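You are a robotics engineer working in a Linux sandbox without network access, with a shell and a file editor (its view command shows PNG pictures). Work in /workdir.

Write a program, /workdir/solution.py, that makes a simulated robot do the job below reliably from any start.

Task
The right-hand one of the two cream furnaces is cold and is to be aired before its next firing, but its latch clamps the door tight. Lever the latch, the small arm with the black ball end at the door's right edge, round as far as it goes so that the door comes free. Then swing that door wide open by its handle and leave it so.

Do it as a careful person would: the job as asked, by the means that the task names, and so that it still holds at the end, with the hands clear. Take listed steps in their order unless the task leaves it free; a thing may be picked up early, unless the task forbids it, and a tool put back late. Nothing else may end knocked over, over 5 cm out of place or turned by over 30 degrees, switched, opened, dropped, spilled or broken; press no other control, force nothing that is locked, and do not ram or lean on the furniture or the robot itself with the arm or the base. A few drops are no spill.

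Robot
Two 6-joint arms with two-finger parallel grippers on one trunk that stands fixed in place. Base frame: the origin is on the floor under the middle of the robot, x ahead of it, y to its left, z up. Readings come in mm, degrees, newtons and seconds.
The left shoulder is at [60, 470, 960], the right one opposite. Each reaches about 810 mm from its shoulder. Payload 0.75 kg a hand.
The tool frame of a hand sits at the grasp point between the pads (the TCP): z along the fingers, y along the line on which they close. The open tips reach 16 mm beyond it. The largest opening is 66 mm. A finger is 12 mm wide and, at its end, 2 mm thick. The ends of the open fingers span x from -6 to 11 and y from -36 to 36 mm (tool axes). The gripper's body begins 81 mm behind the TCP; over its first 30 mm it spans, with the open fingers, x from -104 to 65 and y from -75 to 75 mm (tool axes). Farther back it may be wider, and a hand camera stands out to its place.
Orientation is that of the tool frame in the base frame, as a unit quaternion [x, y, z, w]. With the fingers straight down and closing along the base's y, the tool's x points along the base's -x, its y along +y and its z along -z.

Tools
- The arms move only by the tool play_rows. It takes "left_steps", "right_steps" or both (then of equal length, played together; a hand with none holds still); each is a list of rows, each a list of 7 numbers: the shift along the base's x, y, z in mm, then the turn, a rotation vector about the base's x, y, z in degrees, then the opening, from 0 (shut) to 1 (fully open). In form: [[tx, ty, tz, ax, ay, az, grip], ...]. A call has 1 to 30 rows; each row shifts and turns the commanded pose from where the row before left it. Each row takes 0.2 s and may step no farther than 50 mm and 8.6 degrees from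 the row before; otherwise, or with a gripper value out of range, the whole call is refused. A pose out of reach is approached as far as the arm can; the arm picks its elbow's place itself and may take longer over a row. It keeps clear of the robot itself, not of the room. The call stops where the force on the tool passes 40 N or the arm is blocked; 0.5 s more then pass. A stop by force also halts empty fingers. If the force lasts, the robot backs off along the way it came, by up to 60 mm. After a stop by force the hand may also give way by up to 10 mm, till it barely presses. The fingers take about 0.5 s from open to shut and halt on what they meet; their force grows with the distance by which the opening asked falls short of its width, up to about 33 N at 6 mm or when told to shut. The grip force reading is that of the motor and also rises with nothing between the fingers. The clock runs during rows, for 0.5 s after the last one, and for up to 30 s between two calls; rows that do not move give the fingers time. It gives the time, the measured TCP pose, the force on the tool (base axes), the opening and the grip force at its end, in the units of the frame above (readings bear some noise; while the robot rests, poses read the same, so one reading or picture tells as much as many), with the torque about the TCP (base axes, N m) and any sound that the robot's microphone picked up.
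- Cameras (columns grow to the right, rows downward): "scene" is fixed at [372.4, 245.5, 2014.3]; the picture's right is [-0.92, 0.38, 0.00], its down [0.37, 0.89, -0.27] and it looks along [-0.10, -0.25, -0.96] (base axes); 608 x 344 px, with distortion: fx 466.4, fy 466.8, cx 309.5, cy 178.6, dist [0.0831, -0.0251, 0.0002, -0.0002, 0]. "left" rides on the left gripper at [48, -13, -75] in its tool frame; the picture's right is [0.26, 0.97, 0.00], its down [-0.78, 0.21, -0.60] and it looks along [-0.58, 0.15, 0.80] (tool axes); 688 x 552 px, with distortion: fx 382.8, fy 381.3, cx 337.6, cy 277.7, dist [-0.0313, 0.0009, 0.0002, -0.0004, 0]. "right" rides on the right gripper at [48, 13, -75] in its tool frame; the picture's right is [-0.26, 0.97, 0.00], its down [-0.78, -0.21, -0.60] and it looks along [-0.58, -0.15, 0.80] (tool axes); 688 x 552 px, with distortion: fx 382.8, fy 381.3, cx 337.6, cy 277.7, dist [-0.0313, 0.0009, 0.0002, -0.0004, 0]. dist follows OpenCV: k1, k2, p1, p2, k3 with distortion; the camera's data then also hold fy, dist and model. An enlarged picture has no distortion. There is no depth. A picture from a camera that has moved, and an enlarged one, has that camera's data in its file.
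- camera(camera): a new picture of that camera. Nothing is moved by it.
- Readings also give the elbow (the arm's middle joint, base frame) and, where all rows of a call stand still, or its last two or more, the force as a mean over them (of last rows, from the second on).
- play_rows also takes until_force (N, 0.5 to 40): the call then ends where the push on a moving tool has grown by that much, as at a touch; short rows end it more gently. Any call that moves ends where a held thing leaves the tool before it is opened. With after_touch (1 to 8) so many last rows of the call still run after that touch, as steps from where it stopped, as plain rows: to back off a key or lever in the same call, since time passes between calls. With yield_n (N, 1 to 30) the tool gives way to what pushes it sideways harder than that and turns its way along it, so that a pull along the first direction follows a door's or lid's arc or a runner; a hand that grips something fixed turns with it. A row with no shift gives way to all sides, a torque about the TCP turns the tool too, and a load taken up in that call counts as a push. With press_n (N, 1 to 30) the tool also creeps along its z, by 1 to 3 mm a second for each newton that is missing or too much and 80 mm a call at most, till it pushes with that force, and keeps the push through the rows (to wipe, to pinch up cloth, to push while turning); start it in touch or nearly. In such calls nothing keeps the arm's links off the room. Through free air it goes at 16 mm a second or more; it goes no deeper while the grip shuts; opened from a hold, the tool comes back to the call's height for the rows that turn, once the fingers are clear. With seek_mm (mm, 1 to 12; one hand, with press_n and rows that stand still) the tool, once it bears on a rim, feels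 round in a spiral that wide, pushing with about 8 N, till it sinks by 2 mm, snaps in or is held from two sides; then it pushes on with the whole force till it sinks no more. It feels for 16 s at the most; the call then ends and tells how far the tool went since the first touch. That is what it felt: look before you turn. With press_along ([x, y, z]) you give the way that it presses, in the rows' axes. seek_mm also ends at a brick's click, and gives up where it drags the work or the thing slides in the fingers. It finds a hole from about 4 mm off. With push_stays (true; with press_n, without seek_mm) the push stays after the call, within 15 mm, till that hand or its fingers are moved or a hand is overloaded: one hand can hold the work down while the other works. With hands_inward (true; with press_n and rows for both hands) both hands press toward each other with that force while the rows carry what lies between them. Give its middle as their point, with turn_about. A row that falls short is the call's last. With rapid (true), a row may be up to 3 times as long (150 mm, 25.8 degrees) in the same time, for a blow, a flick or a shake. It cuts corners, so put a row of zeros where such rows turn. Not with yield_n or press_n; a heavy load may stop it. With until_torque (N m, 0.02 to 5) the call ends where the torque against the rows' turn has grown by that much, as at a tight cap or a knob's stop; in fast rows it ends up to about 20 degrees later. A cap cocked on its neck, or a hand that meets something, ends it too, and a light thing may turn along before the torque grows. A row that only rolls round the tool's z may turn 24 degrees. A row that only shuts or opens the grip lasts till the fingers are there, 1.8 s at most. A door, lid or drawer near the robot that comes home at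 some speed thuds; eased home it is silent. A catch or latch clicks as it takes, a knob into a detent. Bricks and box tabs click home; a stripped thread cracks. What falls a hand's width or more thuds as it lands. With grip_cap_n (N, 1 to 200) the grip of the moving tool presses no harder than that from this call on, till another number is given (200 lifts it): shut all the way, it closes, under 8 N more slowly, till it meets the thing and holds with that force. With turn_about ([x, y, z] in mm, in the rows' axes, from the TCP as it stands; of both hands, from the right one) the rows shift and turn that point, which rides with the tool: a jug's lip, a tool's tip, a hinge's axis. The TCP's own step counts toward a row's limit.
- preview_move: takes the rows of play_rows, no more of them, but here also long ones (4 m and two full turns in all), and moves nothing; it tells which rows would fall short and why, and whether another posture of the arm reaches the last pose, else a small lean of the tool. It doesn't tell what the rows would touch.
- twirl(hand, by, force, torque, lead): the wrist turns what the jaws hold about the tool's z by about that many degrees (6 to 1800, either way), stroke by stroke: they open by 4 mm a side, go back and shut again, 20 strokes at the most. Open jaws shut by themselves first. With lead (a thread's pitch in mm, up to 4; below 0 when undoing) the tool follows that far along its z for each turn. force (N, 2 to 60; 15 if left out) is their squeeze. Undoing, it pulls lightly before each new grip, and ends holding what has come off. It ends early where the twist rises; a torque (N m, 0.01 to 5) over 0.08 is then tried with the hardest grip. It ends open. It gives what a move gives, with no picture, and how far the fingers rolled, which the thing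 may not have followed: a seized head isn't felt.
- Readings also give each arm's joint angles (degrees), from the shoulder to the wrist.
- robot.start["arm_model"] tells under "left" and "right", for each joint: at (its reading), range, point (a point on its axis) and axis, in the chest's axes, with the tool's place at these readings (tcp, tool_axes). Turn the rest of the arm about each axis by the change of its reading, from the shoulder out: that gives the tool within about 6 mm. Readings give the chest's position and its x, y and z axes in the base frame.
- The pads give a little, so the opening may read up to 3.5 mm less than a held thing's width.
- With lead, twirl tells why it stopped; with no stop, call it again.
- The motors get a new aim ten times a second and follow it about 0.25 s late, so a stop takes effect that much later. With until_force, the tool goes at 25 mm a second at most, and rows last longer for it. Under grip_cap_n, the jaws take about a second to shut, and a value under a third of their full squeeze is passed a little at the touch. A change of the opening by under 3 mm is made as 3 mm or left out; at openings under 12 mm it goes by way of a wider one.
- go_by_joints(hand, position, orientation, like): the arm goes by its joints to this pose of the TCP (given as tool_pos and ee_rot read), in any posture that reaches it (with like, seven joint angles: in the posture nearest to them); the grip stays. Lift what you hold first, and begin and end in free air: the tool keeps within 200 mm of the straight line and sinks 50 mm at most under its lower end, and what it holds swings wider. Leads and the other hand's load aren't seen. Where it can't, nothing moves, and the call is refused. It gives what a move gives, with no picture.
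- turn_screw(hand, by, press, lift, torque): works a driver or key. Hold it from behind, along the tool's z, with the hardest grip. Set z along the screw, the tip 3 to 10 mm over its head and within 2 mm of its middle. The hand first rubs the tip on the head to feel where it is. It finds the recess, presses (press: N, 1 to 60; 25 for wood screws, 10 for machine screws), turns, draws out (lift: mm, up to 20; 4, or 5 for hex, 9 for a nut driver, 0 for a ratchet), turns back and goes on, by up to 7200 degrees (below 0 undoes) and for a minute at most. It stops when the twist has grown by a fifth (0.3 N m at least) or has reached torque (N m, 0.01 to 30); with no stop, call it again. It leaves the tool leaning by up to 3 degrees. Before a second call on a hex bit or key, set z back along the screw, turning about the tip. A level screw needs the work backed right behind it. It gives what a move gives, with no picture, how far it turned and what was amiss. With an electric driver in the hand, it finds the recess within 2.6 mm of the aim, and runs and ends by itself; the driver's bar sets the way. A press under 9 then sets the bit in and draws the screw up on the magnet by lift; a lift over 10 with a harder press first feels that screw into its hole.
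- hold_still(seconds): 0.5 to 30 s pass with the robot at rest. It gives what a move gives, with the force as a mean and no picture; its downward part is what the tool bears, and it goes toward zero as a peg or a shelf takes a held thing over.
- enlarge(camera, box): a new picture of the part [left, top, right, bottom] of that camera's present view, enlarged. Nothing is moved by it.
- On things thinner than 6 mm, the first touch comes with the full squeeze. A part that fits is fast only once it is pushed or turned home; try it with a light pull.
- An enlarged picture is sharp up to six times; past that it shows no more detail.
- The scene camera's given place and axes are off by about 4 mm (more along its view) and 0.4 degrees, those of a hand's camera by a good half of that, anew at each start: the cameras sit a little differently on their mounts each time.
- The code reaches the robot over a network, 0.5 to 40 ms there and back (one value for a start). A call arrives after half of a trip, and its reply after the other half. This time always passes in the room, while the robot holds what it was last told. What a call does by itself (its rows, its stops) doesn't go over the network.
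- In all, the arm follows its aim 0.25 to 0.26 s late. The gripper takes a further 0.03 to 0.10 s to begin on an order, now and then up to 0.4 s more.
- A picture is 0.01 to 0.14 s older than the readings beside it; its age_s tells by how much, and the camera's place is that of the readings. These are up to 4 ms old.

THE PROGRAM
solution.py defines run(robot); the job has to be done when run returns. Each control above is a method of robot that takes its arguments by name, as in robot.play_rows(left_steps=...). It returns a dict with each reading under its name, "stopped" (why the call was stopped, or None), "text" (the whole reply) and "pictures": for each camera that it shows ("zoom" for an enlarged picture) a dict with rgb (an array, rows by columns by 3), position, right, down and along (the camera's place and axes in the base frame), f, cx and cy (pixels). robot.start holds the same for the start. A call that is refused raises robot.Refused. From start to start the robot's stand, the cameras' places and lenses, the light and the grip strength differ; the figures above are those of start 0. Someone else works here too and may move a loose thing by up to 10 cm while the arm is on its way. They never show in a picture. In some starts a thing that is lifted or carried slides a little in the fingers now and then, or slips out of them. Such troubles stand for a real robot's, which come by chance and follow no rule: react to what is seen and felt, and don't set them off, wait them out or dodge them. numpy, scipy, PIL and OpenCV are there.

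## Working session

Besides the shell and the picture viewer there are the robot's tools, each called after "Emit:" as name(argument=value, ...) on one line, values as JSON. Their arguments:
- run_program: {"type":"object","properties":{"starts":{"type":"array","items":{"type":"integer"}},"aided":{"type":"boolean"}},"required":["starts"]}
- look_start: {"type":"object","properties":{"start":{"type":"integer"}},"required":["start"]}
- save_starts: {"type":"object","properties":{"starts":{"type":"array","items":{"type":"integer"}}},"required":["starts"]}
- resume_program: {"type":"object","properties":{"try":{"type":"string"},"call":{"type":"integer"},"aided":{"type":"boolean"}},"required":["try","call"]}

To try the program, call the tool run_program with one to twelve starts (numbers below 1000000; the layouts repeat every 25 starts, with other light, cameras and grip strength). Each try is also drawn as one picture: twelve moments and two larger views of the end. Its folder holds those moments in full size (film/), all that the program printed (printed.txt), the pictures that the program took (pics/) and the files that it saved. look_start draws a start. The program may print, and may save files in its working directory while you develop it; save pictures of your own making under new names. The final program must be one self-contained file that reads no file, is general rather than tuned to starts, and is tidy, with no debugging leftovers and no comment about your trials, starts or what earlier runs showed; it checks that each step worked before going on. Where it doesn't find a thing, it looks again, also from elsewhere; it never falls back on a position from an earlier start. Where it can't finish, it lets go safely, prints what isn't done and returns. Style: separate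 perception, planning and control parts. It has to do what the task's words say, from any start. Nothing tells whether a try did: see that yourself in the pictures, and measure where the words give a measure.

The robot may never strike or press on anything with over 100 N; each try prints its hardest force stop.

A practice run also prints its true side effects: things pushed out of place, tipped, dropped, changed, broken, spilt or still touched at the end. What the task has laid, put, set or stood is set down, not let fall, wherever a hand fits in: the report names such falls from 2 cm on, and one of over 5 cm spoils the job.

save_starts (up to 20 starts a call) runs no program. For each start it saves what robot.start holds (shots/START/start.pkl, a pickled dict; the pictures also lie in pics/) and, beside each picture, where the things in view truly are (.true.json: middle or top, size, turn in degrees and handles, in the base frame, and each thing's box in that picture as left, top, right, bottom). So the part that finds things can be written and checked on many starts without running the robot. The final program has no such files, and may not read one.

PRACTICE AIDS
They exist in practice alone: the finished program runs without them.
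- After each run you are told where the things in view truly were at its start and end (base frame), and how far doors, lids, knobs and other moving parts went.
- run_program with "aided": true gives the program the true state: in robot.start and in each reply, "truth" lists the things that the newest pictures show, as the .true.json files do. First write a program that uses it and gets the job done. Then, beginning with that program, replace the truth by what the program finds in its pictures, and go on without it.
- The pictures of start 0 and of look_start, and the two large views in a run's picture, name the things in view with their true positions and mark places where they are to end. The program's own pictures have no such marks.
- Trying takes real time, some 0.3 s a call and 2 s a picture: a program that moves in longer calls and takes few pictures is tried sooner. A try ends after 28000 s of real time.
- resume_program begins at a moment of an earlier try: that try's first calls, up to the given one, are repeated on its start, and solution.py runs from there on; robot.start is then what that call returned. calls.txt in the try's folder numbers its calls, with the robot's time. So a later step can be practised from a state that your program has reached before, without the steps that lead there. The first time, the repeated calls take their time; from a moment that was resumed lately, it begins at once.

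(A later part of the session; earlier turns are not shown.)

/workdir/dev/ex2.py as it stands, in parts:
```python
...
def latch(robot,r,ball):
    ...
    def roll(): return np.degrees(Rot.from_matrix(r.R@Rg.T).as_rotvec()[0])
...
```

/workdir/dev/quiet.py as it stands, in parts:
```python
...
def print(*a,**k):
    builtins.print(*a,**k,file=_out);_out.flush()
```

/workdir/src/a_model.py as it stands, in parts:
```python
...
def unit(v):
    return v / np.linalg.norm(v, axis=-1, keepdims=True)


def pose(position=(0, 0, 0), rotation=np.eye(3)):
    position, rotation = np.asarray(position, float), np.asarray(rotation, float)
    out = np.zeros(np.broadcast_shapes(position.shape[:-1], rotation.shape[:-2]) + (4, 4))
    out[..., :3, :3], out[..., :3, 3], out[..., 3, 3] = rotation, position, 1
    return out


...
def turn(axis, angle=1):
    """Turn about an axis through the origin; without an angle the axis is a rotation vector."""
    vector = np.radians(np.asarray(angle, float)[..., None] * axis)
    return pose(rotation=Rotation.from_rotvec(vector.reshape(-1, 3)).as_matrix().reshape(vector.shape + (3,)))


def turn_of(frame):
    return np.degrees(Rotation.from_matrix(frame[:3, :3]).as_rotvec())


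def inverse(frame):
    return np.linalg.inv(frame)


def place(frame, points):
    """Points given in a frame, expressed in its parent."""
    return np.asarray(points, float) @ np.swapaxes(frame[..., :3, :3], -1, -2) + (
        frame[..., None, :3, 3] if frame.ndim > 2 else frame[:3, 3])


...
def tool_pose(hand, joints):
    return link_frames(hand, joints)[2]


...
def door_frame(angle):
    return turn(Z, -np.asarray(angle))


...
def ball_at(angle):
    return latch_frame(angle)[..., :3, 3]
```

View /tmp/m.png

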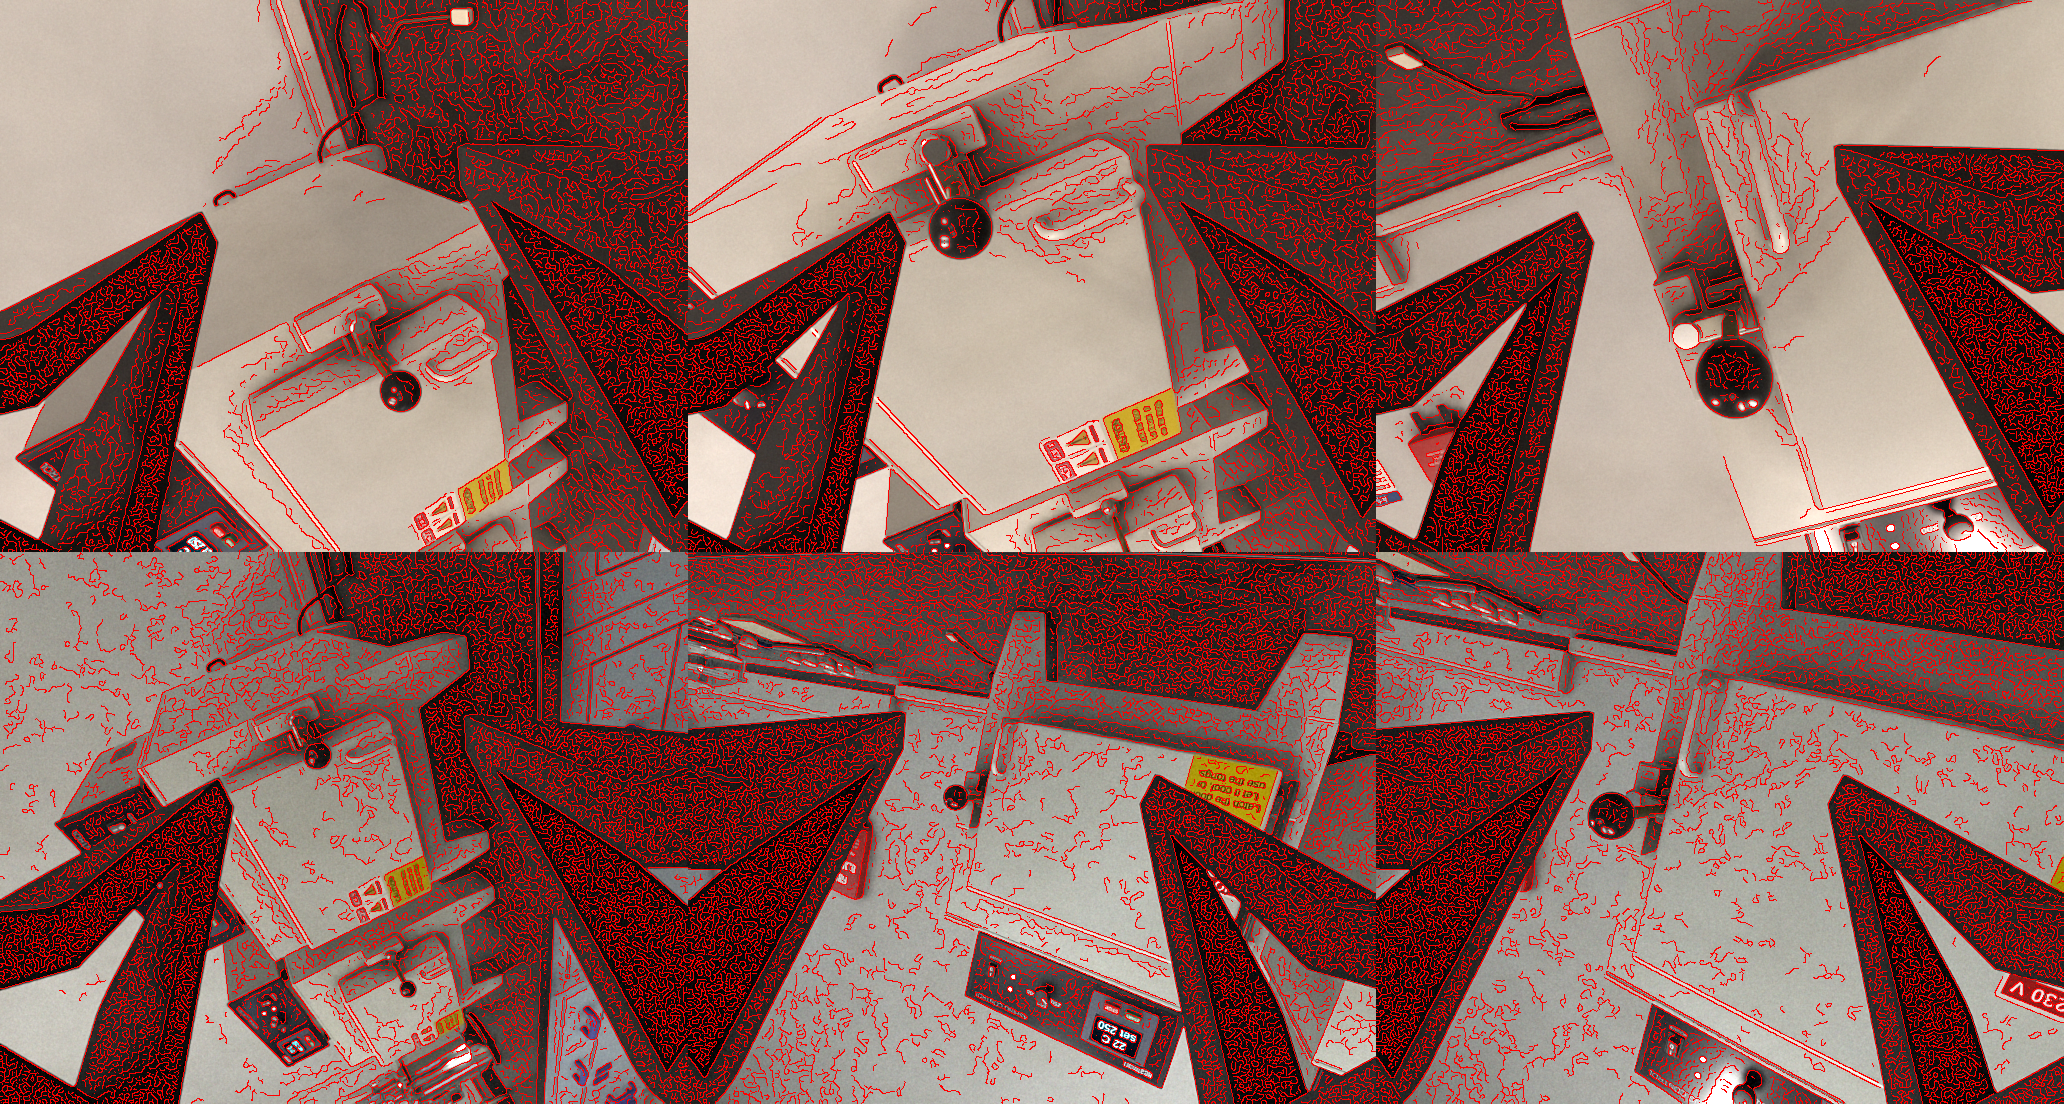

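```bash
cd /workdir/src && cat > b_perc.py <<'E'


# ----------------------------------------------------------------------------- perception

DIRECTIONS = 12
LABEL_CHANNEL = DIRECTIONS
LABEL = np.array([(-30, -108, -112), (-30, -23, -112), (-30, -23, -36), (-30, -108, -36)], float)
DOOR_FACE = [(-28.5, -352.5, -114.5), (-28.5, -18, -114.5), (-28.5, -18, 128.5), (-28.5, -352.5, 128.5)]
DOOR_BACK = [(27, -18, -114.5), (27, -352.5, -114.5), (27, -352.5, 128.5), (27, -18, 128.5)]
BODY_FRONT = [(36, y, z) for y, z in ((-411, 210), (-411, -186), (-400, -278), (-354, -278), (-328, -186), (-52, -186),
                                      (-28, -278), (19, -278), (31, -186), (31, 210), (-411, 210))]
LATCH_BLOCK = [(6, -411, -40), (6, -385, -40), (6, -385, 50), (6, -411, 50), (6, -411, -40)]


def samples(lines, spacing):
    """Points along polylines, with the line's direction at each."""
    points, along = [], []
    for line in lines:
        for a, b in zip(np.array(line[:-1], float), np.array(line[1:], float)):
            count = max(2, int(np.linalg.norm(b - a) / spacing))
            points += list(a + np.outer((np.arange(count) + 0.5) / count, b - a))
            along += [unit(b - a)] * count
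    return np.array(points), np.array(along)


def hidden(eye, points, box):
    """Whether a box stands between the eye and each point."""
    low, high = np.array(box[0]) + 3, np.array(box[1]) - 3
    ends = (np.stack([low, high])[:, None] - eye) / (points - eye + 1e-9)
    enter, leave = ends.min(0).max(1), ends.max(0).min(1)
    return (enter < leave) & (enter < 1) & (leave > 0)


class Picture:
    """A hand camera's picture, with maps of the distance to its edges."""

    def __init__(self, data, tool, gap):
        axes = Rotation.from_matrix(np.array([data["right"], data["down"], data["along"]]).T).as_matrix()
        self.camera, self.tool = pose(data["position"], axes), tool
        self.focal, self.centre = np.array([data["f"], data.get("fy", data["f"])]), np.array([data["cx"], data["cy"]])
        matrix = np.array([[self.focal[0], 0, self.centre[0]], [0, self.focal[1], self.centre[1]], [0, 0, 1]])
        self.rgb = cv2.undistort(np.ascontiguousarray(data["rgb"]), matrix, np.array(data.get("dist", np.zeros(5)), float))
        self.grey = cv2.GaussianBlur(self.rgb.astype(np.float32).mean(2), (0, 0), 0.8)
        self.free = self.beside_fingers(gap)
        self.maps = None

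    def project(self, points):
        """Pixels of points given in the camera's frame."""
        return points[..., :2] / np.maximum(points[..., 2:], 1e-3) * self.focal + self.centre

    def rays(self, pixels):
        return unit(np.concatenate([(pixels - self.centre) / self.focal, np.ones(pixels.shape[:-1] + (1,))], -1))

    def beside_fingers(self, gap):
        free = np.zeros(self.grey.shape, np.uint8)
        free[6:-6, 6:-6] = 1
        for side in (-1, 1):
            corners = [(x, side * (gap / 2 + y), z) for xs, ys, z in (((-7, 12), (-2, 4), 18), ((-18, 22), (-2, 42), -62))
                       for x in xs for y in ys]
            outline = self.project(place(inverse(self.camera) @ self.tool, corners))
            cv2.fillConvexPoly(free, cv2.convexHull(outline.round().astype(np.int32)), 0)
        return cv2.erode(free, np.ones((9, 9), np.uint8)) > 0

    def edges(self):
        """For each direction, where a straight edge of that direction runs."""
        rows, columns = np.mgrid[-16:17, -16:17]
        angles = np.arange(DIRECTIONS) * np.pi / DIRECTIONS
        strengths = []
        for angle in angles:
            along = columns * np.cos(angle) + rows * np.sin(angle)
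            across = rows * np.cos(angle) - columns * np.sin(angle)
            kernel = across * np.exp(-across ** 2 / 4 - along ** 2 / 90)
            strengths.append(np.abs(cv2.filter2D(self.grey, -1, kernel / np.abs(kernel).sum())))
        strongest = np.max(strengths, 0)
        floor = np.maximum(5.5 * np.median(np.array(strengths)[:, self.free]), 0.65 * strongest)
        found = []
        for angle, strength in zip(angles, strengths):
            step = (int(round(np.cos(angle))), -int(round(np.sin(angle))))
            crest = (strength >= np.roll(strength, step, (0, 1))) & (strength >= np.roll(strength, np.negative(step), (0, 1)))
            found.append(crest & (strength > floor) & self.free)
        return found

    def label_outline(self):
        red, green, blue = cv2.GaussianBlur(self.rgb.astype(np.float32), (0, 0), 1).transpose(2, 0, 1) + 4
        yellow = ((blue < 0.58 * green) & (green > 0.68 * red) & (green < 1.1 * red) & (green > 35)).astype(np.uint8)
        contours = cv2.findContours(yellow, cv2.RETR_EXTERNAL, cv2.CHAIN_APPROX_SIMPLE)[0]
        hulls = [cv2.convexHull(contour) for contour in contours if cv2.contourArea(contour) > 150]
        return cv2.polylines(np.zeros_like(yellow), hulls, True, 1) > 0

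    def distances(self, pixels, channels):
        """Distance from each pixel to the nearest edge of its channel; NaN where nothing can be seen."""
        if self.maps is None:
            self.maps = np.array([cv2.distanceTransform((~mask).astype(np.uint8), cv2.DIST_L2, 3)
                                  for mask in self.edges() + [self.label_outline()]])
            self.maps[:, ~self.free] = np.nan
        pixels = np.clip(pixels + 0.5, 0, np.array(self.grey.shape[::-1]) - 1).astype(int)
        return self.maps[channels, pixels[..., 1], pixels[..., 0]]


def measure_ball(picture, centre, spread=0.4):
    """Fit the ball's outline near a guess in the camera's frame: its centre and the share of the outline found."""
    random = np.random.default_rng(0)
    around = np.linspace(0, 2 * np.pi, 72, endpoint=False)[:, None, None]
    for width in (spread, 0.2):
        axis, size = unit(centre), np.arcsin(min(BALL_RADIUS / np.linalg.norm(centre), 0.6))
        side = unit(np.cross(axis, Y))
        cone = size * np.linspace(1 - width, 1 + width, 61)[:, None]
        rays = axis * np.cos(cone) + (np.cos(around) * side + np.sin(around) * np.cross(axis, side)) * np.sin(cone)
        levels = map_coordinates(picture.grey, picture.project(rays).transpose(2, 0, 1)[::-1], order=1, mode="nearest")
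        rim = rays[np.arange(len(rays)), np.gradient(levels, axis=1).argmax(1)]
        triples = rim[random.random((200, len(rim))).argsort(1)[:, :3]]
        normals = unit(np.cross(triples[:, 1] - triples[:, 0], triples[:, 2] - triples[:, 0]))
        angles = np.arccos(np.clip(np.abs(normals @ rim.T), 0, 1))
        own = np.arccos(np.clip(np.abs((normals * triples[:, 0]).sum(1)), 0, 1))
        agree = np.abs(angles - own[:, None]) < max(0.8 / picture.focal[0], 0.025 * size)
        agree = agree[agree.sum(1).argmax()]
        plane = np.linalg.lstsq(rim[agree], np.ones(agree.sum()), rcond=None)[0]
        centre = unit(plane) * BALL_RADIUS / np.sqrt(max(1 - 1 / (plane @ plane), 1e-6))
    return centre, agree.mean()


def darkness(picture, radius):
    """How much darker a disc of that radius is than its surroundings, at each pixel."""
    reach = int(1.5 * radius)
    distance = np.hypot(*np.mgrid[-reach:reach + 1, -reach:reach + 1]) / radius
    ring, disc = (distance > 1.1) & (distance < 1.45), distance < 0.9
    return cv2.filter2D(np.log(picture.grey + 10), -1, ring / ring.sum() - disc / disc.sum())


def find_ball(picture, guess):
    """The ball's place near where it is expected, or None."""
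    centre = place(inverse(picture.camera), guess)
    radius = BALL_RADIUS / np.linalg.norm(centre) * picture.focal[0]
    rows, columns = np.indices(picture.grey.shape)
    column, row = picture.project(centre)
    score = np.where(np.hypot(columns - column, rows - row) < 1.8 * radius + 15, darkness(picture, radius), -np.inf)
    pixel = np.array(np.unravel_index(score.argmax(), score.shape)[::-1], float)
    found, share = measure_ball(picture, picture.rays(pixel) * np.linalg.norm(centre))
    return place(picture.camera, found) if share > 0.5 and np.linalg.norm(found - centre) < 45 else None


def all_balls(picture):
    """Places of all dark round things that could be a latch's ball."""
    balls = []
    for radius in (8, 11, 15, 20, 27, 36, 48):
        score = darkness(picture, radius)
        peaks = (score >= cv2.dilate(score, np.ones((2 * radius + 1,) * 2, np.uint8))) & (score > 0.5) & picture.free
        for pixel in np.argwhere(peaks)[:, ::-1].astype(float):
            centre, share = measure_ball(picture, picture.rays(pixel) * BALL_RADIUS / radius * picture.focal[0])
            ball = place(picture.camera, centre)
            if share > 0.55 and np.linalg.norm(centre) < 900 and all(np.linalg.norm(ball - b) > 60 for b in balls):
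                balls.append(ball)
    return balls


class Furnace:
    """Where a furnace stands, and how far its door and its latch are turned."""

    def __init__(self, frame, door=0.0, latch=0.0, match=0.0):
        self.frame, self.door, self.latch, self.match = frame, door, latch, match

    def ball(self):
        return place(self.frame, ball_at(self.latch))

    def handle(self):
        return place(self.frame @ door_frame(self.door), HANDLE)

    def outline(self, eye):
        """The edges seen from a place: points, directions, weights and part (body, door, label, ball)."""
        eye = place(inverse(self.frame), eye)
        door = door_frame(self.door)
        bar, upright = samples([[HANDLE - 24 * Z, HANDLE + 24 * Z]], 6)
        rim = 4.5 * unit(np.cross(HANDLE - place(inverse(door), eye), Z))
        sight = unit(ball_at(self.latch) - eye)
        spokes = turn(sight, np.arange(0, 360, 20.0))[:, :3, :3] @ unit(np.cross(sight, Z))
        groups = [(*samples([BODY_FRONT], 14), 1, 0), (*samples([LATCH_BLOCK], 10), 1, 0),
                  (*samples([DOOR_FACE + DOOR_FACE[:1], DOOR_BACK], 10), 1, 1),
                  (*samples([[DOOR_FACE[0], DOOR_BACK[1]], [DOOR_FACE[3], DOOR_BACK[2]]], 10), 1, 1),
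                  (bar + rim, upright, 1.5, 1), (bar - rim, upright, 1.5, 1),
                  (*samples([list(LABEL) + [LABEL[0]]], 12), 2, 2),
                  (ball_at(self.latch) + BALL_RADIUS * spokes, np.cross(sight, spokes), 2, 3)]
        points, along = (np.concatenate([group[i] for group in groups]) for i in (0, 1))
        weights, parts = (np.concatenate([np.full(len(group[0]), group[i]) for group in groups]) for i in (2, 3))
        swings = (parts == 1) | (parts == 2)
        points[swings], along[swings] = place(door, points[swings]), place(door, along[swings])
        seen = ~hidden(place(inverse(door), eye), place(inverse(door), points), DOOR_BOXES[0])
        seen &= ~hidden(eye, points, BODY_BOXES[0])
        return points[seen], along[seen], weights[seen], parts[seen]


def fit_furnace(picture, guess, pivot, doubt, count=700, rounds=22):
    """Fit the furnace's edges to a picture by a narrowing random search round a guess.

    doubt gives the guess's standard errors: shift (3), turn about the pivot (3), door and latch.
    """
    random, doubt = np.random.default_rng(0), np.array(doubt, float)
    to_camera = inverse(picture.camera)

    def frames(change):
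        return pose(pivot + change[..., :3]) @ turn(change[..., 3:6]) @ pose(-pivot) @ guess.frame

    def furnace(change):
        return Furnace(frames(change), guess.door + change[6], guess.latch + change[7])

    def misses(middle, changes):
        now = furnace(middle)
        points, along, weights, parts = now.outline(picture.camera[:3, 3])
        ends = picture.project(place(to_camera @ now.frame, np.stack([points, points + along])))
        slope = np.arctan2(*(ends[1] - ends[0]).T[::-1])
        channels = np.where(parts == 2, LABEL_CHANNEL, np.round(slope / np.pi * DIRECTIONS).astype(int) % DIRECTIONS)
        body = to_camera @ frames(changes)
        door = body @ door_frame(changes[:, 6] - middle[6])
        ball = body @ pose(ball_at(guess.latch + changes[:, 7]) - ball_at(now.latch))
        seen = np.concatenate([place(frame, points[parts == i]) for i, frame in enumerate((body, door, door, ball))], 1)
        return picture.distances(picture.project(seen), channels), weights

    def costs(middle, trials, reach):
        distances, weights = misses(middle * doubt, trials * doubt)
        return np.nan_to_num(distances / (distances + reach), nan=0.55) @ weights + 0.7 * (trials ** 2).sum(1)

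    middle, spread = np.zeros(8), np.eye(8)
    for reach in np.geomspace(20, 2, rounds):
        trials = random.multivariate_normal(middle, spread, count)
        best = trials[costs(middle, trials, reach).argsort()[:count // 12]]
        spread = 0.75 * (best - middle).T @ (best - middle) / len(best) + 0.25 * spread
        middle = best.mean(0)
    found = furnace(middle * doubt)
    distances, weights = misses(middle * doubt, (middle * doubt)[None])
    found.match = (distances[0] < 2.5) @ weights / max(np.isfinite(distances[0]) @ weights, 80)
    return found
E
cat > /workdir/dev/lib.py <<'E'
import pickle,time,glob,sys,os
for f in sorted(glob.glob('/workdir/src/[a-e]_*.py')): exec(open(f).read())
from PIL import Image
np.set_printoptions(precision=1,suppress=True,linewidth=220)
def overlay(P,F,gain=1.3,col=(255,0,0),img=None,mask=True):
    o=np.clip(P.rgb*gain,0,255).astype(np.uint8) if img is None else img
    if img is None and mask: o[~P.free]=o[~P.free]//2+np.array([0,0,60],np.uint8)
    pts,al,w,parts=F.outline(P.camera[:3,3]);c=place(inverse(P.camera)@F.frame,pts)
    for p in P.project(c[c[:,2]>5]):
        if np.abs(p).max()<2000: cv2.circle(o,(int(round(p[0]*4)),int(round(p[1]*4))),5,col,-1,cv2.LINE_AA,2)
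    return o
def mont(ims,n,f='/tmp/m.png',s=1):
    ims=list(ims)+[np.zeros_like(ims[0])]*(-len(ims)%n)
    m=np.vstack([np.hstack(ims[i:i+n]) for i in range(0,len(ims),n)])
    if s!=1: m=cv2.resize(m,None,fx=s,fy=s,interpolation=cv2.INTER_AREA)
    Image.fromarray(m).save(f)
E
cat > /tmp/t1.py <<'E'
exec(open('/workdir/dev/lib.py').read())
ims=[]
for s in (2,3,5,7):
    b,V=pickle.load(open(f'/workdir/runs/010_start{s}/views.pkl','rb'))
    G=Furnace(pose(b-ball_at(0)))
    for i in (3,4,5,6,8,12,13,14,15,16):
        h,q,p,R,pic=V[i];P=Picture(pic,pose(p,R),66);t=time.time()
        F=fit_furnace(P,G,p,[9,9,9,3,3,3,.01,.01])
        bb=find_ball(P,b)
        print(s,i,'match %.2f'%F.match,'dball',F.ball()-b,'vs own',None if bb is None else F.ball()-bb,'rot tool',R.T@turn_of(F.frame),'t %.1f'%(time.time()-t),[x.round() for x in all_balls(P)] if i==3 else '')
        if (s,i) in ((2,3),(2,4),(2,8),(3,3),(3,12),(3,14)): ims.append(overlay(P,F))
mont(ims,3)
E
python3 /tmp/t1.py
```

```text
2 3 match 0.90 dball [-18.5  19.9  -1.3] vs own [ 7.8  9.6 -2. ] rot tool [ 1.9 -2.8 -4.3] t 0.9 [array([ 446.,  120., 1014.]), array([ 807., -115.,  878.]), array([ 300.,  -65., 1067.])]
2 4 match 0.82 dball [-12.5   5.6  12.5] vs own [2.6 0.7 1. ] rot tool [ 3.1 -0.4 -4.6] t 0.9 
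2 5 match 0.86 dball [-13.8   4.5  11.6] vs own [1.9 0.8 0.7] rot tool [ 3.1 -0.4 -4.4] t 0.8 
2 6 match 0.88 dball [-13.8  14.6   3.3] vs own [2.1 1.  0.4] rot tool [ 1.1 -2.9 -4.4] t 0.8 
2 8 match 0.76 dball [-11.5  24.1   1.9] vs own [ 7.4 -0.6  3.3] rot tool [-2.3 -1.5 -5.5] t 0.9 
2 12 match 0.86 dball [ -4.9  -0.5 -35.2] vs own [ 1.7 -2.   0.7] rot tool [0.7 0.8 4.9] t 0.8 
2 13 match 0.95 dball [  2.6  -5.8 -26.7] vs own [ 4.8 -6.5 -0.8] rot tool [1.6 0.7 5.1] t 0.8 
2 14 match 0.85 dball [  0.3  -4.6 -13.6] vs own None rot tool [0.5 1.7 4.3] t 0.8 
2 15 match 0.89 dball [ -2.6  -6.2 -18.3] vs own None rot tool [-0.4  2.2  3.1] t 0.8 
2 16 match 0.80 dball [  6.  -6. -12.] vs own [ 6.6 -3.9  1.4] rot tool [0.4 1.7 4.8] t 0.8 
3 3 match 0.93 dball [  3.8 -13.8 -21.9] vs own [-5.2 -3.   2. ] rot tool [-1.   2.  -3.4] t 0.9 [array([ 536., -136., 1042.]), array([ 865.,  -50., 1480.]), array([ 543.,  408., 1003.]), array([420., 438., 943.]), array([ 536.,  426., 1201.]), array([ 714., -262.,  926.]), array([ 601., -180.,  641.]), array([ 426.,  224., 1184.])]
3 4 match 0.84 dball [  6.8  -6.4 -12.5] vs own [3.4 0.5 0.3] rot tool [-1.9  1.2 -2.6] t 0.9 
3 5 match 0.82 dball [  5.6  -7.6 -10.1] vs own [ 0.4 -0.1 -0.1] rot tool [-2.   1.6 -2.6] t 0.9 
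3 6 match 0.75 dball [  4.8 -13.7  -5.1] vs own [ 0.  -0.3 -0.1] rot tool [-1.   2.8 -2.6] t 0.8 
3 8 match 0.78 dball [10.5 -7.3  0.1] vs own [ 5.6 -1.3  2.6] rot tool [ 2.6  0.3 -2. ] t 0.8 
3 12 match 0.94 dball [ 8.9  2.  15. ] vs own [ 3.2 -2.1  0.5] rot tool [-1.8  0.6 -0.5] t 0.8 
3 13 match 0.87 dball [ 4.6 -2.4 16.7] vs own [  8.8 -10.2  -0.1] rot tool [-2.5 -0.4  0.6] t 0.8 
3 14 match 0.90 dball [ 1.1 -6.6 15.3] vs own [ 6.7 -4.4  1.6] rot tool [-0.2 -1.8  0.8] t 0.9 
3 15 match 0.93 dball [ 0.6 -3.9 14. ] vs own [ 7.3 -6.3  1.2] rot tool [ 0.4 -1.6  1. ] t 0.8 
3 16 match 0.80 dball [-0.6 -3.7  5.7] vs own [ 5.8 -4.4  1.9] rot tool [ 1. -2.  2.] t 0.8 
5 3 match 0.87 dball [ 5.9 -9.4 25.2] vs own [-7.4 -3.5  1.1] rot tool [2.6 0.2 5.3] t 0.8 [array([ 859.,  -68., 1065.]), array([ 551.,  351., 1138.]), array([ 492.,  281., 1313.]), array([ 423.,  384., 1082.]), array([ 701., -275.,  975.]), array([630., -94., 697.]), array([ 663., -108.,  897.]), array([ 539., -182., 1090.]), array([ 561.,  256., 1363.]), array([ 531.,  343., 1331.]), array([ 132., -311., 1148.])]
5 4 match 0.83 dball [0.4 8.4 6. ] vs own [4.8 2.  0.3] rot tool [ 0.8 -1.4  4.4] t 0.8 
5 5 match 0.86 dball [-0.  10.5  2.9] vs own [1.3 0.5 0.4] rot tool [ 0.7 -1.4  4.5] t 0.8 
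5 6 match 0.85 dball [-0.3  4.6  7.3] vs own [1.3 0.6 0.3] rot tool [ 1.7 -0.1  4.4] t 0.8 
5 8 match 0.82 dball [ 5.7 -1.1  3. ] vs own [ 8.3 -1.9  3.4] rot tool [ 0.6 -1.4  3.7] t 0.8 
5 12 match 0.94 dball [-10.9 -11.7  39. ] vs own [-6.3  7.8  1.3] rot tool [-1.7 -2.  -3. ] t 0.8 
5 13 match 0.92 dball [-12.4 -16.7  22.8] vs own [ 6.3 -6.2 -0.7] rot tool [-1.2 -3.  -2.3] t 0.8 
5 14 match 0.86 dball [-14.1 -10.5  11.3] vs own [ 1.4 -1.5  0. ] rot tool [ 1.9 -1.7 -1.4] t 0.8 
5 15 match 0.93 dball [-10.1  -9.1  17.2] vs own [ 16.7 -15.4   2. ] rot tool [ 1.2 -2.1 -1.6] t 0.8 
5 16 match 0.86 dball [-10.  -10.6   6.6] vs own [ 9.1 -6.6  3.4] rot tool [ 2.5 -0.4 -1.1] t 0.8 
7 3 match 0.92 dball [-7.   2.4 -9.4] vs own [4.6 1.4 0.6] rot tool [-0.8 -0.2 -3.1] t 0.8 [array([ 942., -195.,  838.]), array([ 743.,   42., 1003.]), array([ 457.,  414., 1027.]), array([355., 422., 969.]), array([ 427.,  338., 1214.]), array([ 548., -151.,  630.]), array([ 467., -124., 1055.]), array([ 426.,    6., 1228.]), array([ 512.,  248., 1225.]), array([ 566.,  368., 1353.]), array([403., 479., 934.]), array([331., 337., 974.]), array([ 446.,  307., 1281.]), array([ 109., -299., 1147.])]
7 4 match 0.87 dball [-5.3 -4.8 -1. ] vs own [2.  0.6 0.1] rot tool [-0.3  1.3 -2.7] t 0.8 
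7 5 match 0.84 dball [-7.4 -5.8  0.4] vs own [-0.   0.3  0. ] rot tool [-0.3  1.7 -2.9] t 0.9 
7 6 match 0.85 dball [-6.8 -3.2 -2.3] vs own [0.6 0.  0.2] rot tool [-0.8  0.8 -3. ] t 0.8 
7 8 match 0.80 dball [-3.5  3.   0.4] vs own [ 4.6 -0.6  3. ] rot tool [ 2.6 -0.  -2.4] t 0.8 
7 12 match 0.94 dball [-32.5 -24.9  37.8] vs own None rot tool [-0.8 -3.8 -3.7] t 0.8 
7 13 match 0.90 dball [-34.1 -26.8  16. ] vs own None rot tool [-0.1 -5.  -2.9] t 0.8 
7 14 match 0.85 dball [-31.2 -18.5   2.9] vs own [ 4.  -3.3  0.9] rot tool [ 4.  -1.  -2.2] t 0.8 
7 15 match 0.85 dball [-23.8 -19.4  11.9] vs own None rot tool [ 3.7 -0.7 -2.3] t 0.8 
7 16 match 0.81 dball [-25.1 -15.8   1.6] vs own [ 8.9 -6.7  4.5] rot tool [ 4.5 -0.1 -2.2] t 0.8 
```

View /tmp/m.png

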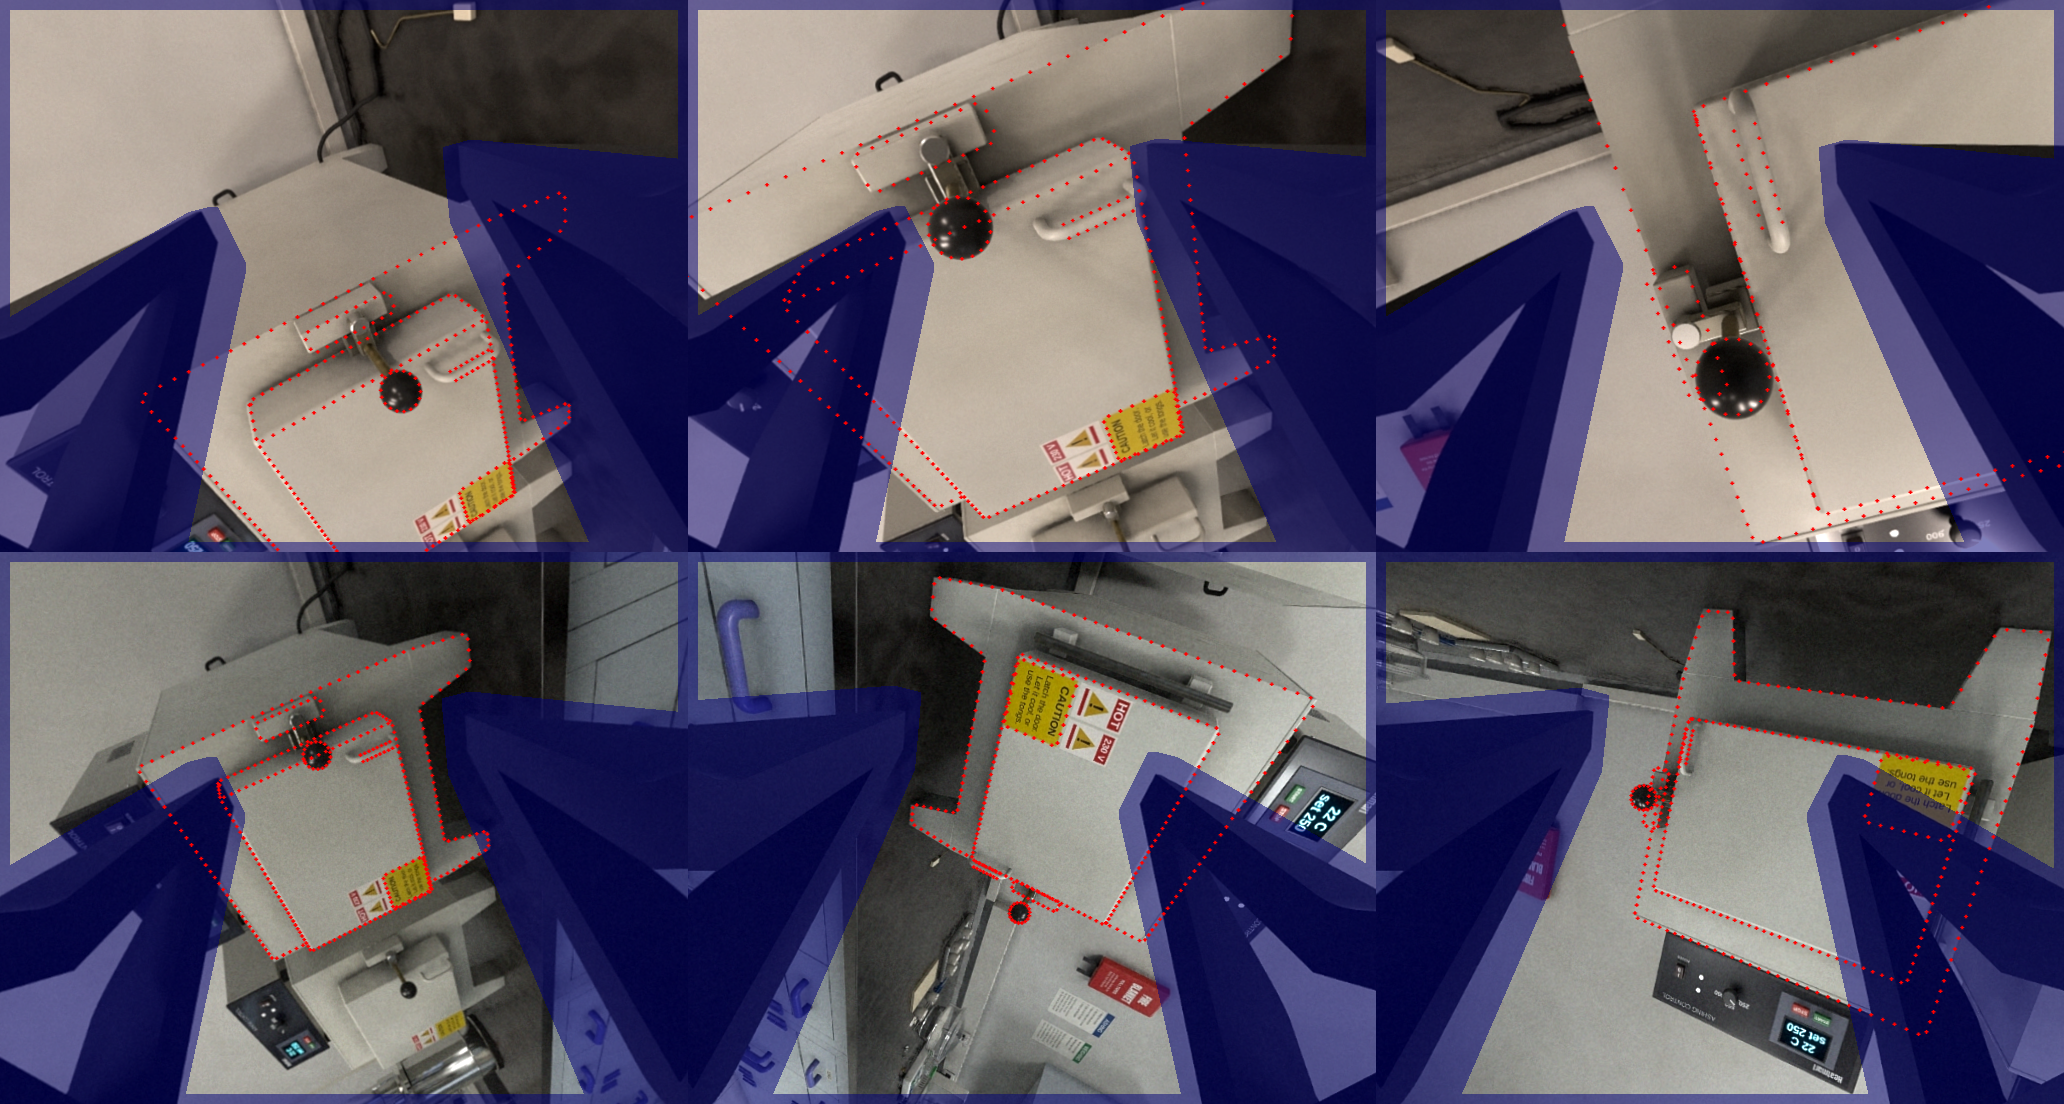

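```bash
cd /workdir && nproc && cat > /tmp/t2.py <<'E'
exec(open('/workdir/dev/lib.py').read())
from multiprocessing import Pool
cv2.setNumThreads(1)
def job(a):
    s,i=a
    b,V=pickle.load(open(f'/workdir/runs/010_start{s}/views.pkl','rb'))
    G=Furnace(pose(b-ball_at(0)))
    h,q,p,R,pic=V[i];P=Picture(pic,pose(p,R),66)
    F=fit_furnace(P,G,p,[11,11,11,3,3,3,.01,.01])
    return dict(s=s,i=i,h=h,q=np.delete(q,2),tool=pose(p,R),cam=P.camera,true=G.frame,fit=F.frame,match=F.match)
with Pool(4) as pool: out=pool.map(job,[(s,i) for s in (2,3,5,7) for i in (3,4,5,6,7,8,9,10,12,13,14,15,16)])
pickle.dump(out,open('/tmp/fits.pkl','wb'))
from scipy.optimize import least_squares
for s in (2,3,5,7):
  for h in ('right','left'):
    D=[d for d in out if d['s']==s and d['h']==h and d['match']>0.7]
    def res(x,show=False):
        r=[]
        for d in D:
            T=tool_pose(h,d['q']+x[:6]);T0=tool_pose(h,d['q'])
            true_tool=d['true']@inverse(d['fit'])@d['tool']
            E=inverse(T@inverse(T0)@d['tool'])@true_tool
            r+=list(E[:3,3]/3)+list(turn_of(E)/0.5)
            if show: print('   ',d['i'],'%.2f'%d['match'],'before',(inverse(d['tool'])@true_tool)[:3,3],turn_of(inverse(d['tool'])@true_tool),'after',E[:3,3],turn_of(E),'model',(inverse(T0)@d['tool'])[:3,3])
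        return np.array(r+list(x/4))
    x=least_squares(res,np.zeros(6),loss='soft_l1').x;print(s,h,x);res(x,True)
E
OMP_NUM_THREADS=1 python3 /tmp/t2.py
```

```text
2
2 right [-1.2 -0.2 -0.1  2.2  1.6  4. ]
    3 0.90 before [12.7  4.4  6.7] [-1.9  2.8  4.3] after [1.9 1.2 3.5] [-0.5 -0.5  0. ] model [-0.   0.1  0. ]
    4 0.82 before [ 1.3  7.4 11.9] [-3.1  0.4  4.6] after [-1.3  0.8  5. ] [-0.4 -0.6  0.1] model [-0.  -0.   0.2]
    5 0.87 before [ 2.6  9.  12.9] [-3.   0.4  4.4] after [-1.2  1.3  5. ] [-0.4 -0.7  0. ] model [ 0.1 -0.2  0.2]
    6 0.88 before [11.2  3.1 13. ] [-1.1  2.9  4.4] after [-2.1  1.7  5.1] [-0.3 -0.9  0.1] model [-0.1 -0.6 -0. ]
    8 0.76 before [ -3.  -16.8   6.1] [2.3 1.4 5.4] after [-2.5 -2.9 -0.2] [-1.2  0.6  0. ] model [0.1 0.1 0.4]
    9 0.84 before [  0.8 -11.2   8.6] [2.8 1.2 5.9] after [0.5 0.4 4.2] [ 0.4 -0.7 -0. ] model [-0.2  0.1 -0.2]
    10 0.82 before [  1.1 -13.1   4.5] [1.1 2.6 5. ] after [-5.6 -4.5  3.5] [-0.7  0.3 -0.2] model [-0.2 -0.  -0.2]
2 left [ 1.9 -0.1  0.5 -1.   1.8  5.8]
    12 0.86 before [ 3.5  2.1 -3.2] [-0.7 -0.8 -4.9] after [1.4 0.5 1.7] [ 0.9 -0.4  0.1] model [-0.  -0.2 -0.1]
    13 0.95 before [ 5.5 -1.4 -7.8] [-1.6 -0.9 -5. ] after [ 6.5 -2.7 -1.4] [ 0.  -0.3 -0.3] model [-0.2  0.  -0.1]
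    14 0.85 before [ 0.5 -6.7 -5.2] [-0.5 -1.7 -4.3] after [ 0.2 -3.6  2.7] [-0.8 -0.4 -0.1] model [ 0.2 -0.4 -0.1]
    15 0.92 before [ 2.2 -0.4 -2.5] [ 0.5 -2.1 -2.9] after [1.6 0.1 2.2] [ 0.5 -0.8  1.2] model [ 0.  -0.3 -0. ]
    16 0.79 before [ 0.1 -7.2 -9.3] [-0.4 -1.8 -4.7] after [ 0.3 -2.6  0.6] [-1.  -0.4 -0.4] model [0.4 0.2 0.1]
3 right [ 1.  -0.2  0.2 -1.8 -0.8  3.6]
    3 0.93 before [-5.6 -5.  -5.2] [ 1.  -2.   3.4] after [-0.2 -1.6 -2.2] [-0.4  0.3 -0.1] model [-0.4 -0.3  0.2]
    4 0.84 before [-5.1 -6.  -7.5] [ 1.9 -1.2  2.6] after [ 0.4 -0.6 -1.5] [ 0.1  0.  -0. ] model [-0.2 -0.1 -0.2]
    5 0.82 before [-5.3 -7.7 -5.9] [ 2.  -1.6  2.6] after [ 1.6 -1.2  0.6] [ 0.2 -0.3 -0.2] model [0.2 0.3 0.5]
    6 0.75 before [-9.9 -4.3 -5.5] [ 1.  -2.8  2.6] after [ 1.5 -1.1  1.1] [ 0.2 -0.2 -0.2] model [ 0.1  0.5 -0. ]
    8 0.78 before [  1.8  10.1 -10.2] [-2.5 -0.3  2. ] after [ 2.9 -0.9 -4.5] [-0.3  0.5  0.1] model [-0.2 -0.3 -0.1]
    9 0.93 before [ 2.7  9.9 -3.6] [-0.3 -2.1  1.6] after [4.4 1.6 0.8] [ 0.8 -0.7  0. ] model [ 0.4 -0.4  0.2]
    10 0.92 before [-6.3  8.1 -5. ] [-0.6 -1.2  3.2] after [-1.6  4.8 -3.4] [0.5 0.7 0.5] model [-0.3  0.1 -0. ]
3 left [ 0.6 -0.7  0.6  1.9 -0.1  0.1]
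    12 0.94 before [ 2.6 -3.1 -1.1] [ 1.8 -0.7  0.5] after [-1.1  4.3 -0.6] [ 0.1 -0.6  0. ] model [ 0.3 -0.1  0.3]
    13 0.89 before [  7.  -10.  -15.3] [ 1.4 -0.1  0. ] after [  3.6  -3.2 -12.7] [-0.3 -0.2  0.3] model [-0.5 -0.3 -0.4]
    14 0.89 before [ 7.7 10.  -5. ] [ 0.9  1.6 -0.2] after [ 1.   8.3 -1. ] [0.8 0.1 0.6] model [ 0.  -0.4 -0.2]
    15 0.93 before [ 4.9 -4.8 -3.6] [-0.4  1.5 -1. ] after [-2.8 -6.8 -1.3] [-0.6 -0.1 -0.4] model [0.2 0.5 0.1]
    16 0.80 before [ 2.1 -2.8 -3.8] [-0.9  2.  -2. ] after [-1.3  0.2  1.7] [-1.3  1.  -0.6] model [-0.1  0.4  0.4]
5 right [-0.2 -0.5  0.5  1.6 -0.8 -5.1]
    3 0.88 before [ 0.4  4.1 -1.4] [-2.4 -0.2 -5.3] after [-1.5 -2.4 -2.9] [-0.6 -0.  -0. ] model [-0.1 -0.   0.2]
    4 0.84 before [ 8.4  1.3 -0.8] [-0.8  1.4 -4.4] after [-0.  -0.8 -0. ] [-0.1 -0.2 -0.2] model [ 0.1  0.  -0. ]
    5 0.86 before [ 9.6  1.2 -0.5] [-0.7  1.4 -4.5] after [0.9 0.2 0.4] [-0.1 -0.3 -0.1] model [-0.4  0.2 -0.2]
    6 0.85 before [5.2 4.9 0.1] [-1.7  0.1 -4.4] after [0.9 0.1 0.9] [-0.  -0.2 -0.1] model [-0.  -0.4  0.5]
    8 0.82 before [ 6.  -4.2 -6.6] [-0.6  1.4 -3.7] after [ 2.  -1.8 -5. ] [-0.4  0.1  0.1] model [-0.2 -0.4  0.2]
    9 0.85 before [ 5.8 -2.3  0.4] [-0.9 -0.3 -3.6] after [ 3.3 -3.1  2. ] [ 0.1 -0.9  0.1] model [ 0.  -0.   0.1]
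    10 0.89 before [ 0.4  1.5 -1.7] [-1.1  1.8 -4.6] after [-5.6 -0.2 -2.7] [-0.1  0.5  0.1] model [-0.2  0.6 -0.1]
5 left [-0.7  0.1 -0.9  2.1  1.4 -3.6]
    12 0.94 before [5.6 1.8 4.6] [1.8 2.  3. ] after [-0.5  3.3  4.5] [-0.1 -0.2  0. ] model [-0.2  0.1 -0.1]
    13 0.92 before [ 2.  -0.8 -3.9] [1.2 3.  2.3] after [-4.6 -0.9 -5.4] [-0.1  0.5  0.1] model [-0.   0.2  0.1]
    14 0.86 before [-5.7  9.2  1.6] [-1.9  1.7  1.4] after [-3.5  2.5 -0.3] [ 0.3  0.8 -0.1] model [-0.2  0.4  0.2]
    15 0.93 before [-6.  12.5 -1.4] [-1.2  2.1  1.6] after [-5.2  7.2 -1.6] [0.7 0.7 0.1] model [ 0.  -0.3  0.1]
    16 0.84 before [3.4 9.8 2.8] [-2.6  0.3  1.1] after [ 7.5 -0.7 -0.3] [-0.6 -0.1 -0.1] model [-0.1  0.3  0.3]
7 right [-0.1  0.7 -0.3 -1.1  0.4  3.6]
    3 0.92 before [-1.7  0.4  3.7] [0.7 0.2 3.2] after [0.7 3.6 3.8] [-0.5  0.  -0.2] model [-0.1  0.   0.1]
    4 0.87 before [-4.  -0.2  5.9] [ 0.3 -1.3  2.7] after [ 0.6 -0.8  4.3] [-0.2 -0.6 -0. ] model [-0.1  0.2 -0.2]
    5 0.84 before [-4.4  0.4  7.2] [ 0.3 -1.7  2.9] after [ 0.3 -1.4  5.9] [-0.1 -0.8  0.1] model [-0.1  0.3  0.1]
    6 0.85 before [-2.5 -1.6  6.7] [ 0.8 -0.8  3. ] after [ 0.  -1.8  5.5] [-0.1 -0.5  0.2] model [-0.2  0.3 -0. ]
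    8 0.80 before [-2.  -1.7  1.3] [-2.6  0.   2.4] after [-2.3 -2.5 -1.3] [-2.7  0.8 -0.2] model [-0.5 -0.1  0.2]
    9 0.89 before [1.2 2.8 6.5] [ 1.2 -1.2  2.7] after [1.9 3.7 2.7] [ 0.4 -0.7  0.1] model [0.6 0.3 0. ]
    10 0.87 before [ 4.7  6.2 -1.2] [ 1.3 -1.1  3.3] after [ 8.6  5.8 -2.3] [ 0.4 -0.2  0.2] model [-0.2 -0.2  0.1]
7 left [-2.5  0.1 -0.9  1.2  1.8 -4.7]
    12 0.95 before [14.7  8.8 17.6] [1.  3.3 3.7] after [ 3.4  4.9 12.4] [ 0.  -0.8  0.4] model [-0.1  0.1  0.1]
    13 0.90 before [11.4  2.9  6.2] [-0.   4.9  3. ] after [-2.4 -1.9 -1.6] [-0.5  0.5 -0. ] model [-0.2  0.1  0.1]
    14 0.85 before [-13.   17.7   8.6] [-4.   1.   2.2] after [-5.   0.9 -0.6] [ 0.1  0.8 -0.1] model [-0.2 -0.2 -0.1]
    15 0.91 before [-10.6  18.3   8. ] [-3.8  1.3  2.4] after [-4.3  4.4  3. ] [0.1 0.8 0.2] model [-0.5  0.   0.2]
    16 0.80 before [-4.1 20.2 12.5] [-4.2 -1.1  2. ] after [ 4.6 -6.3  1. ] [-0.  -0.8 -0.3] model [-0.3  0.4  0.5]
```

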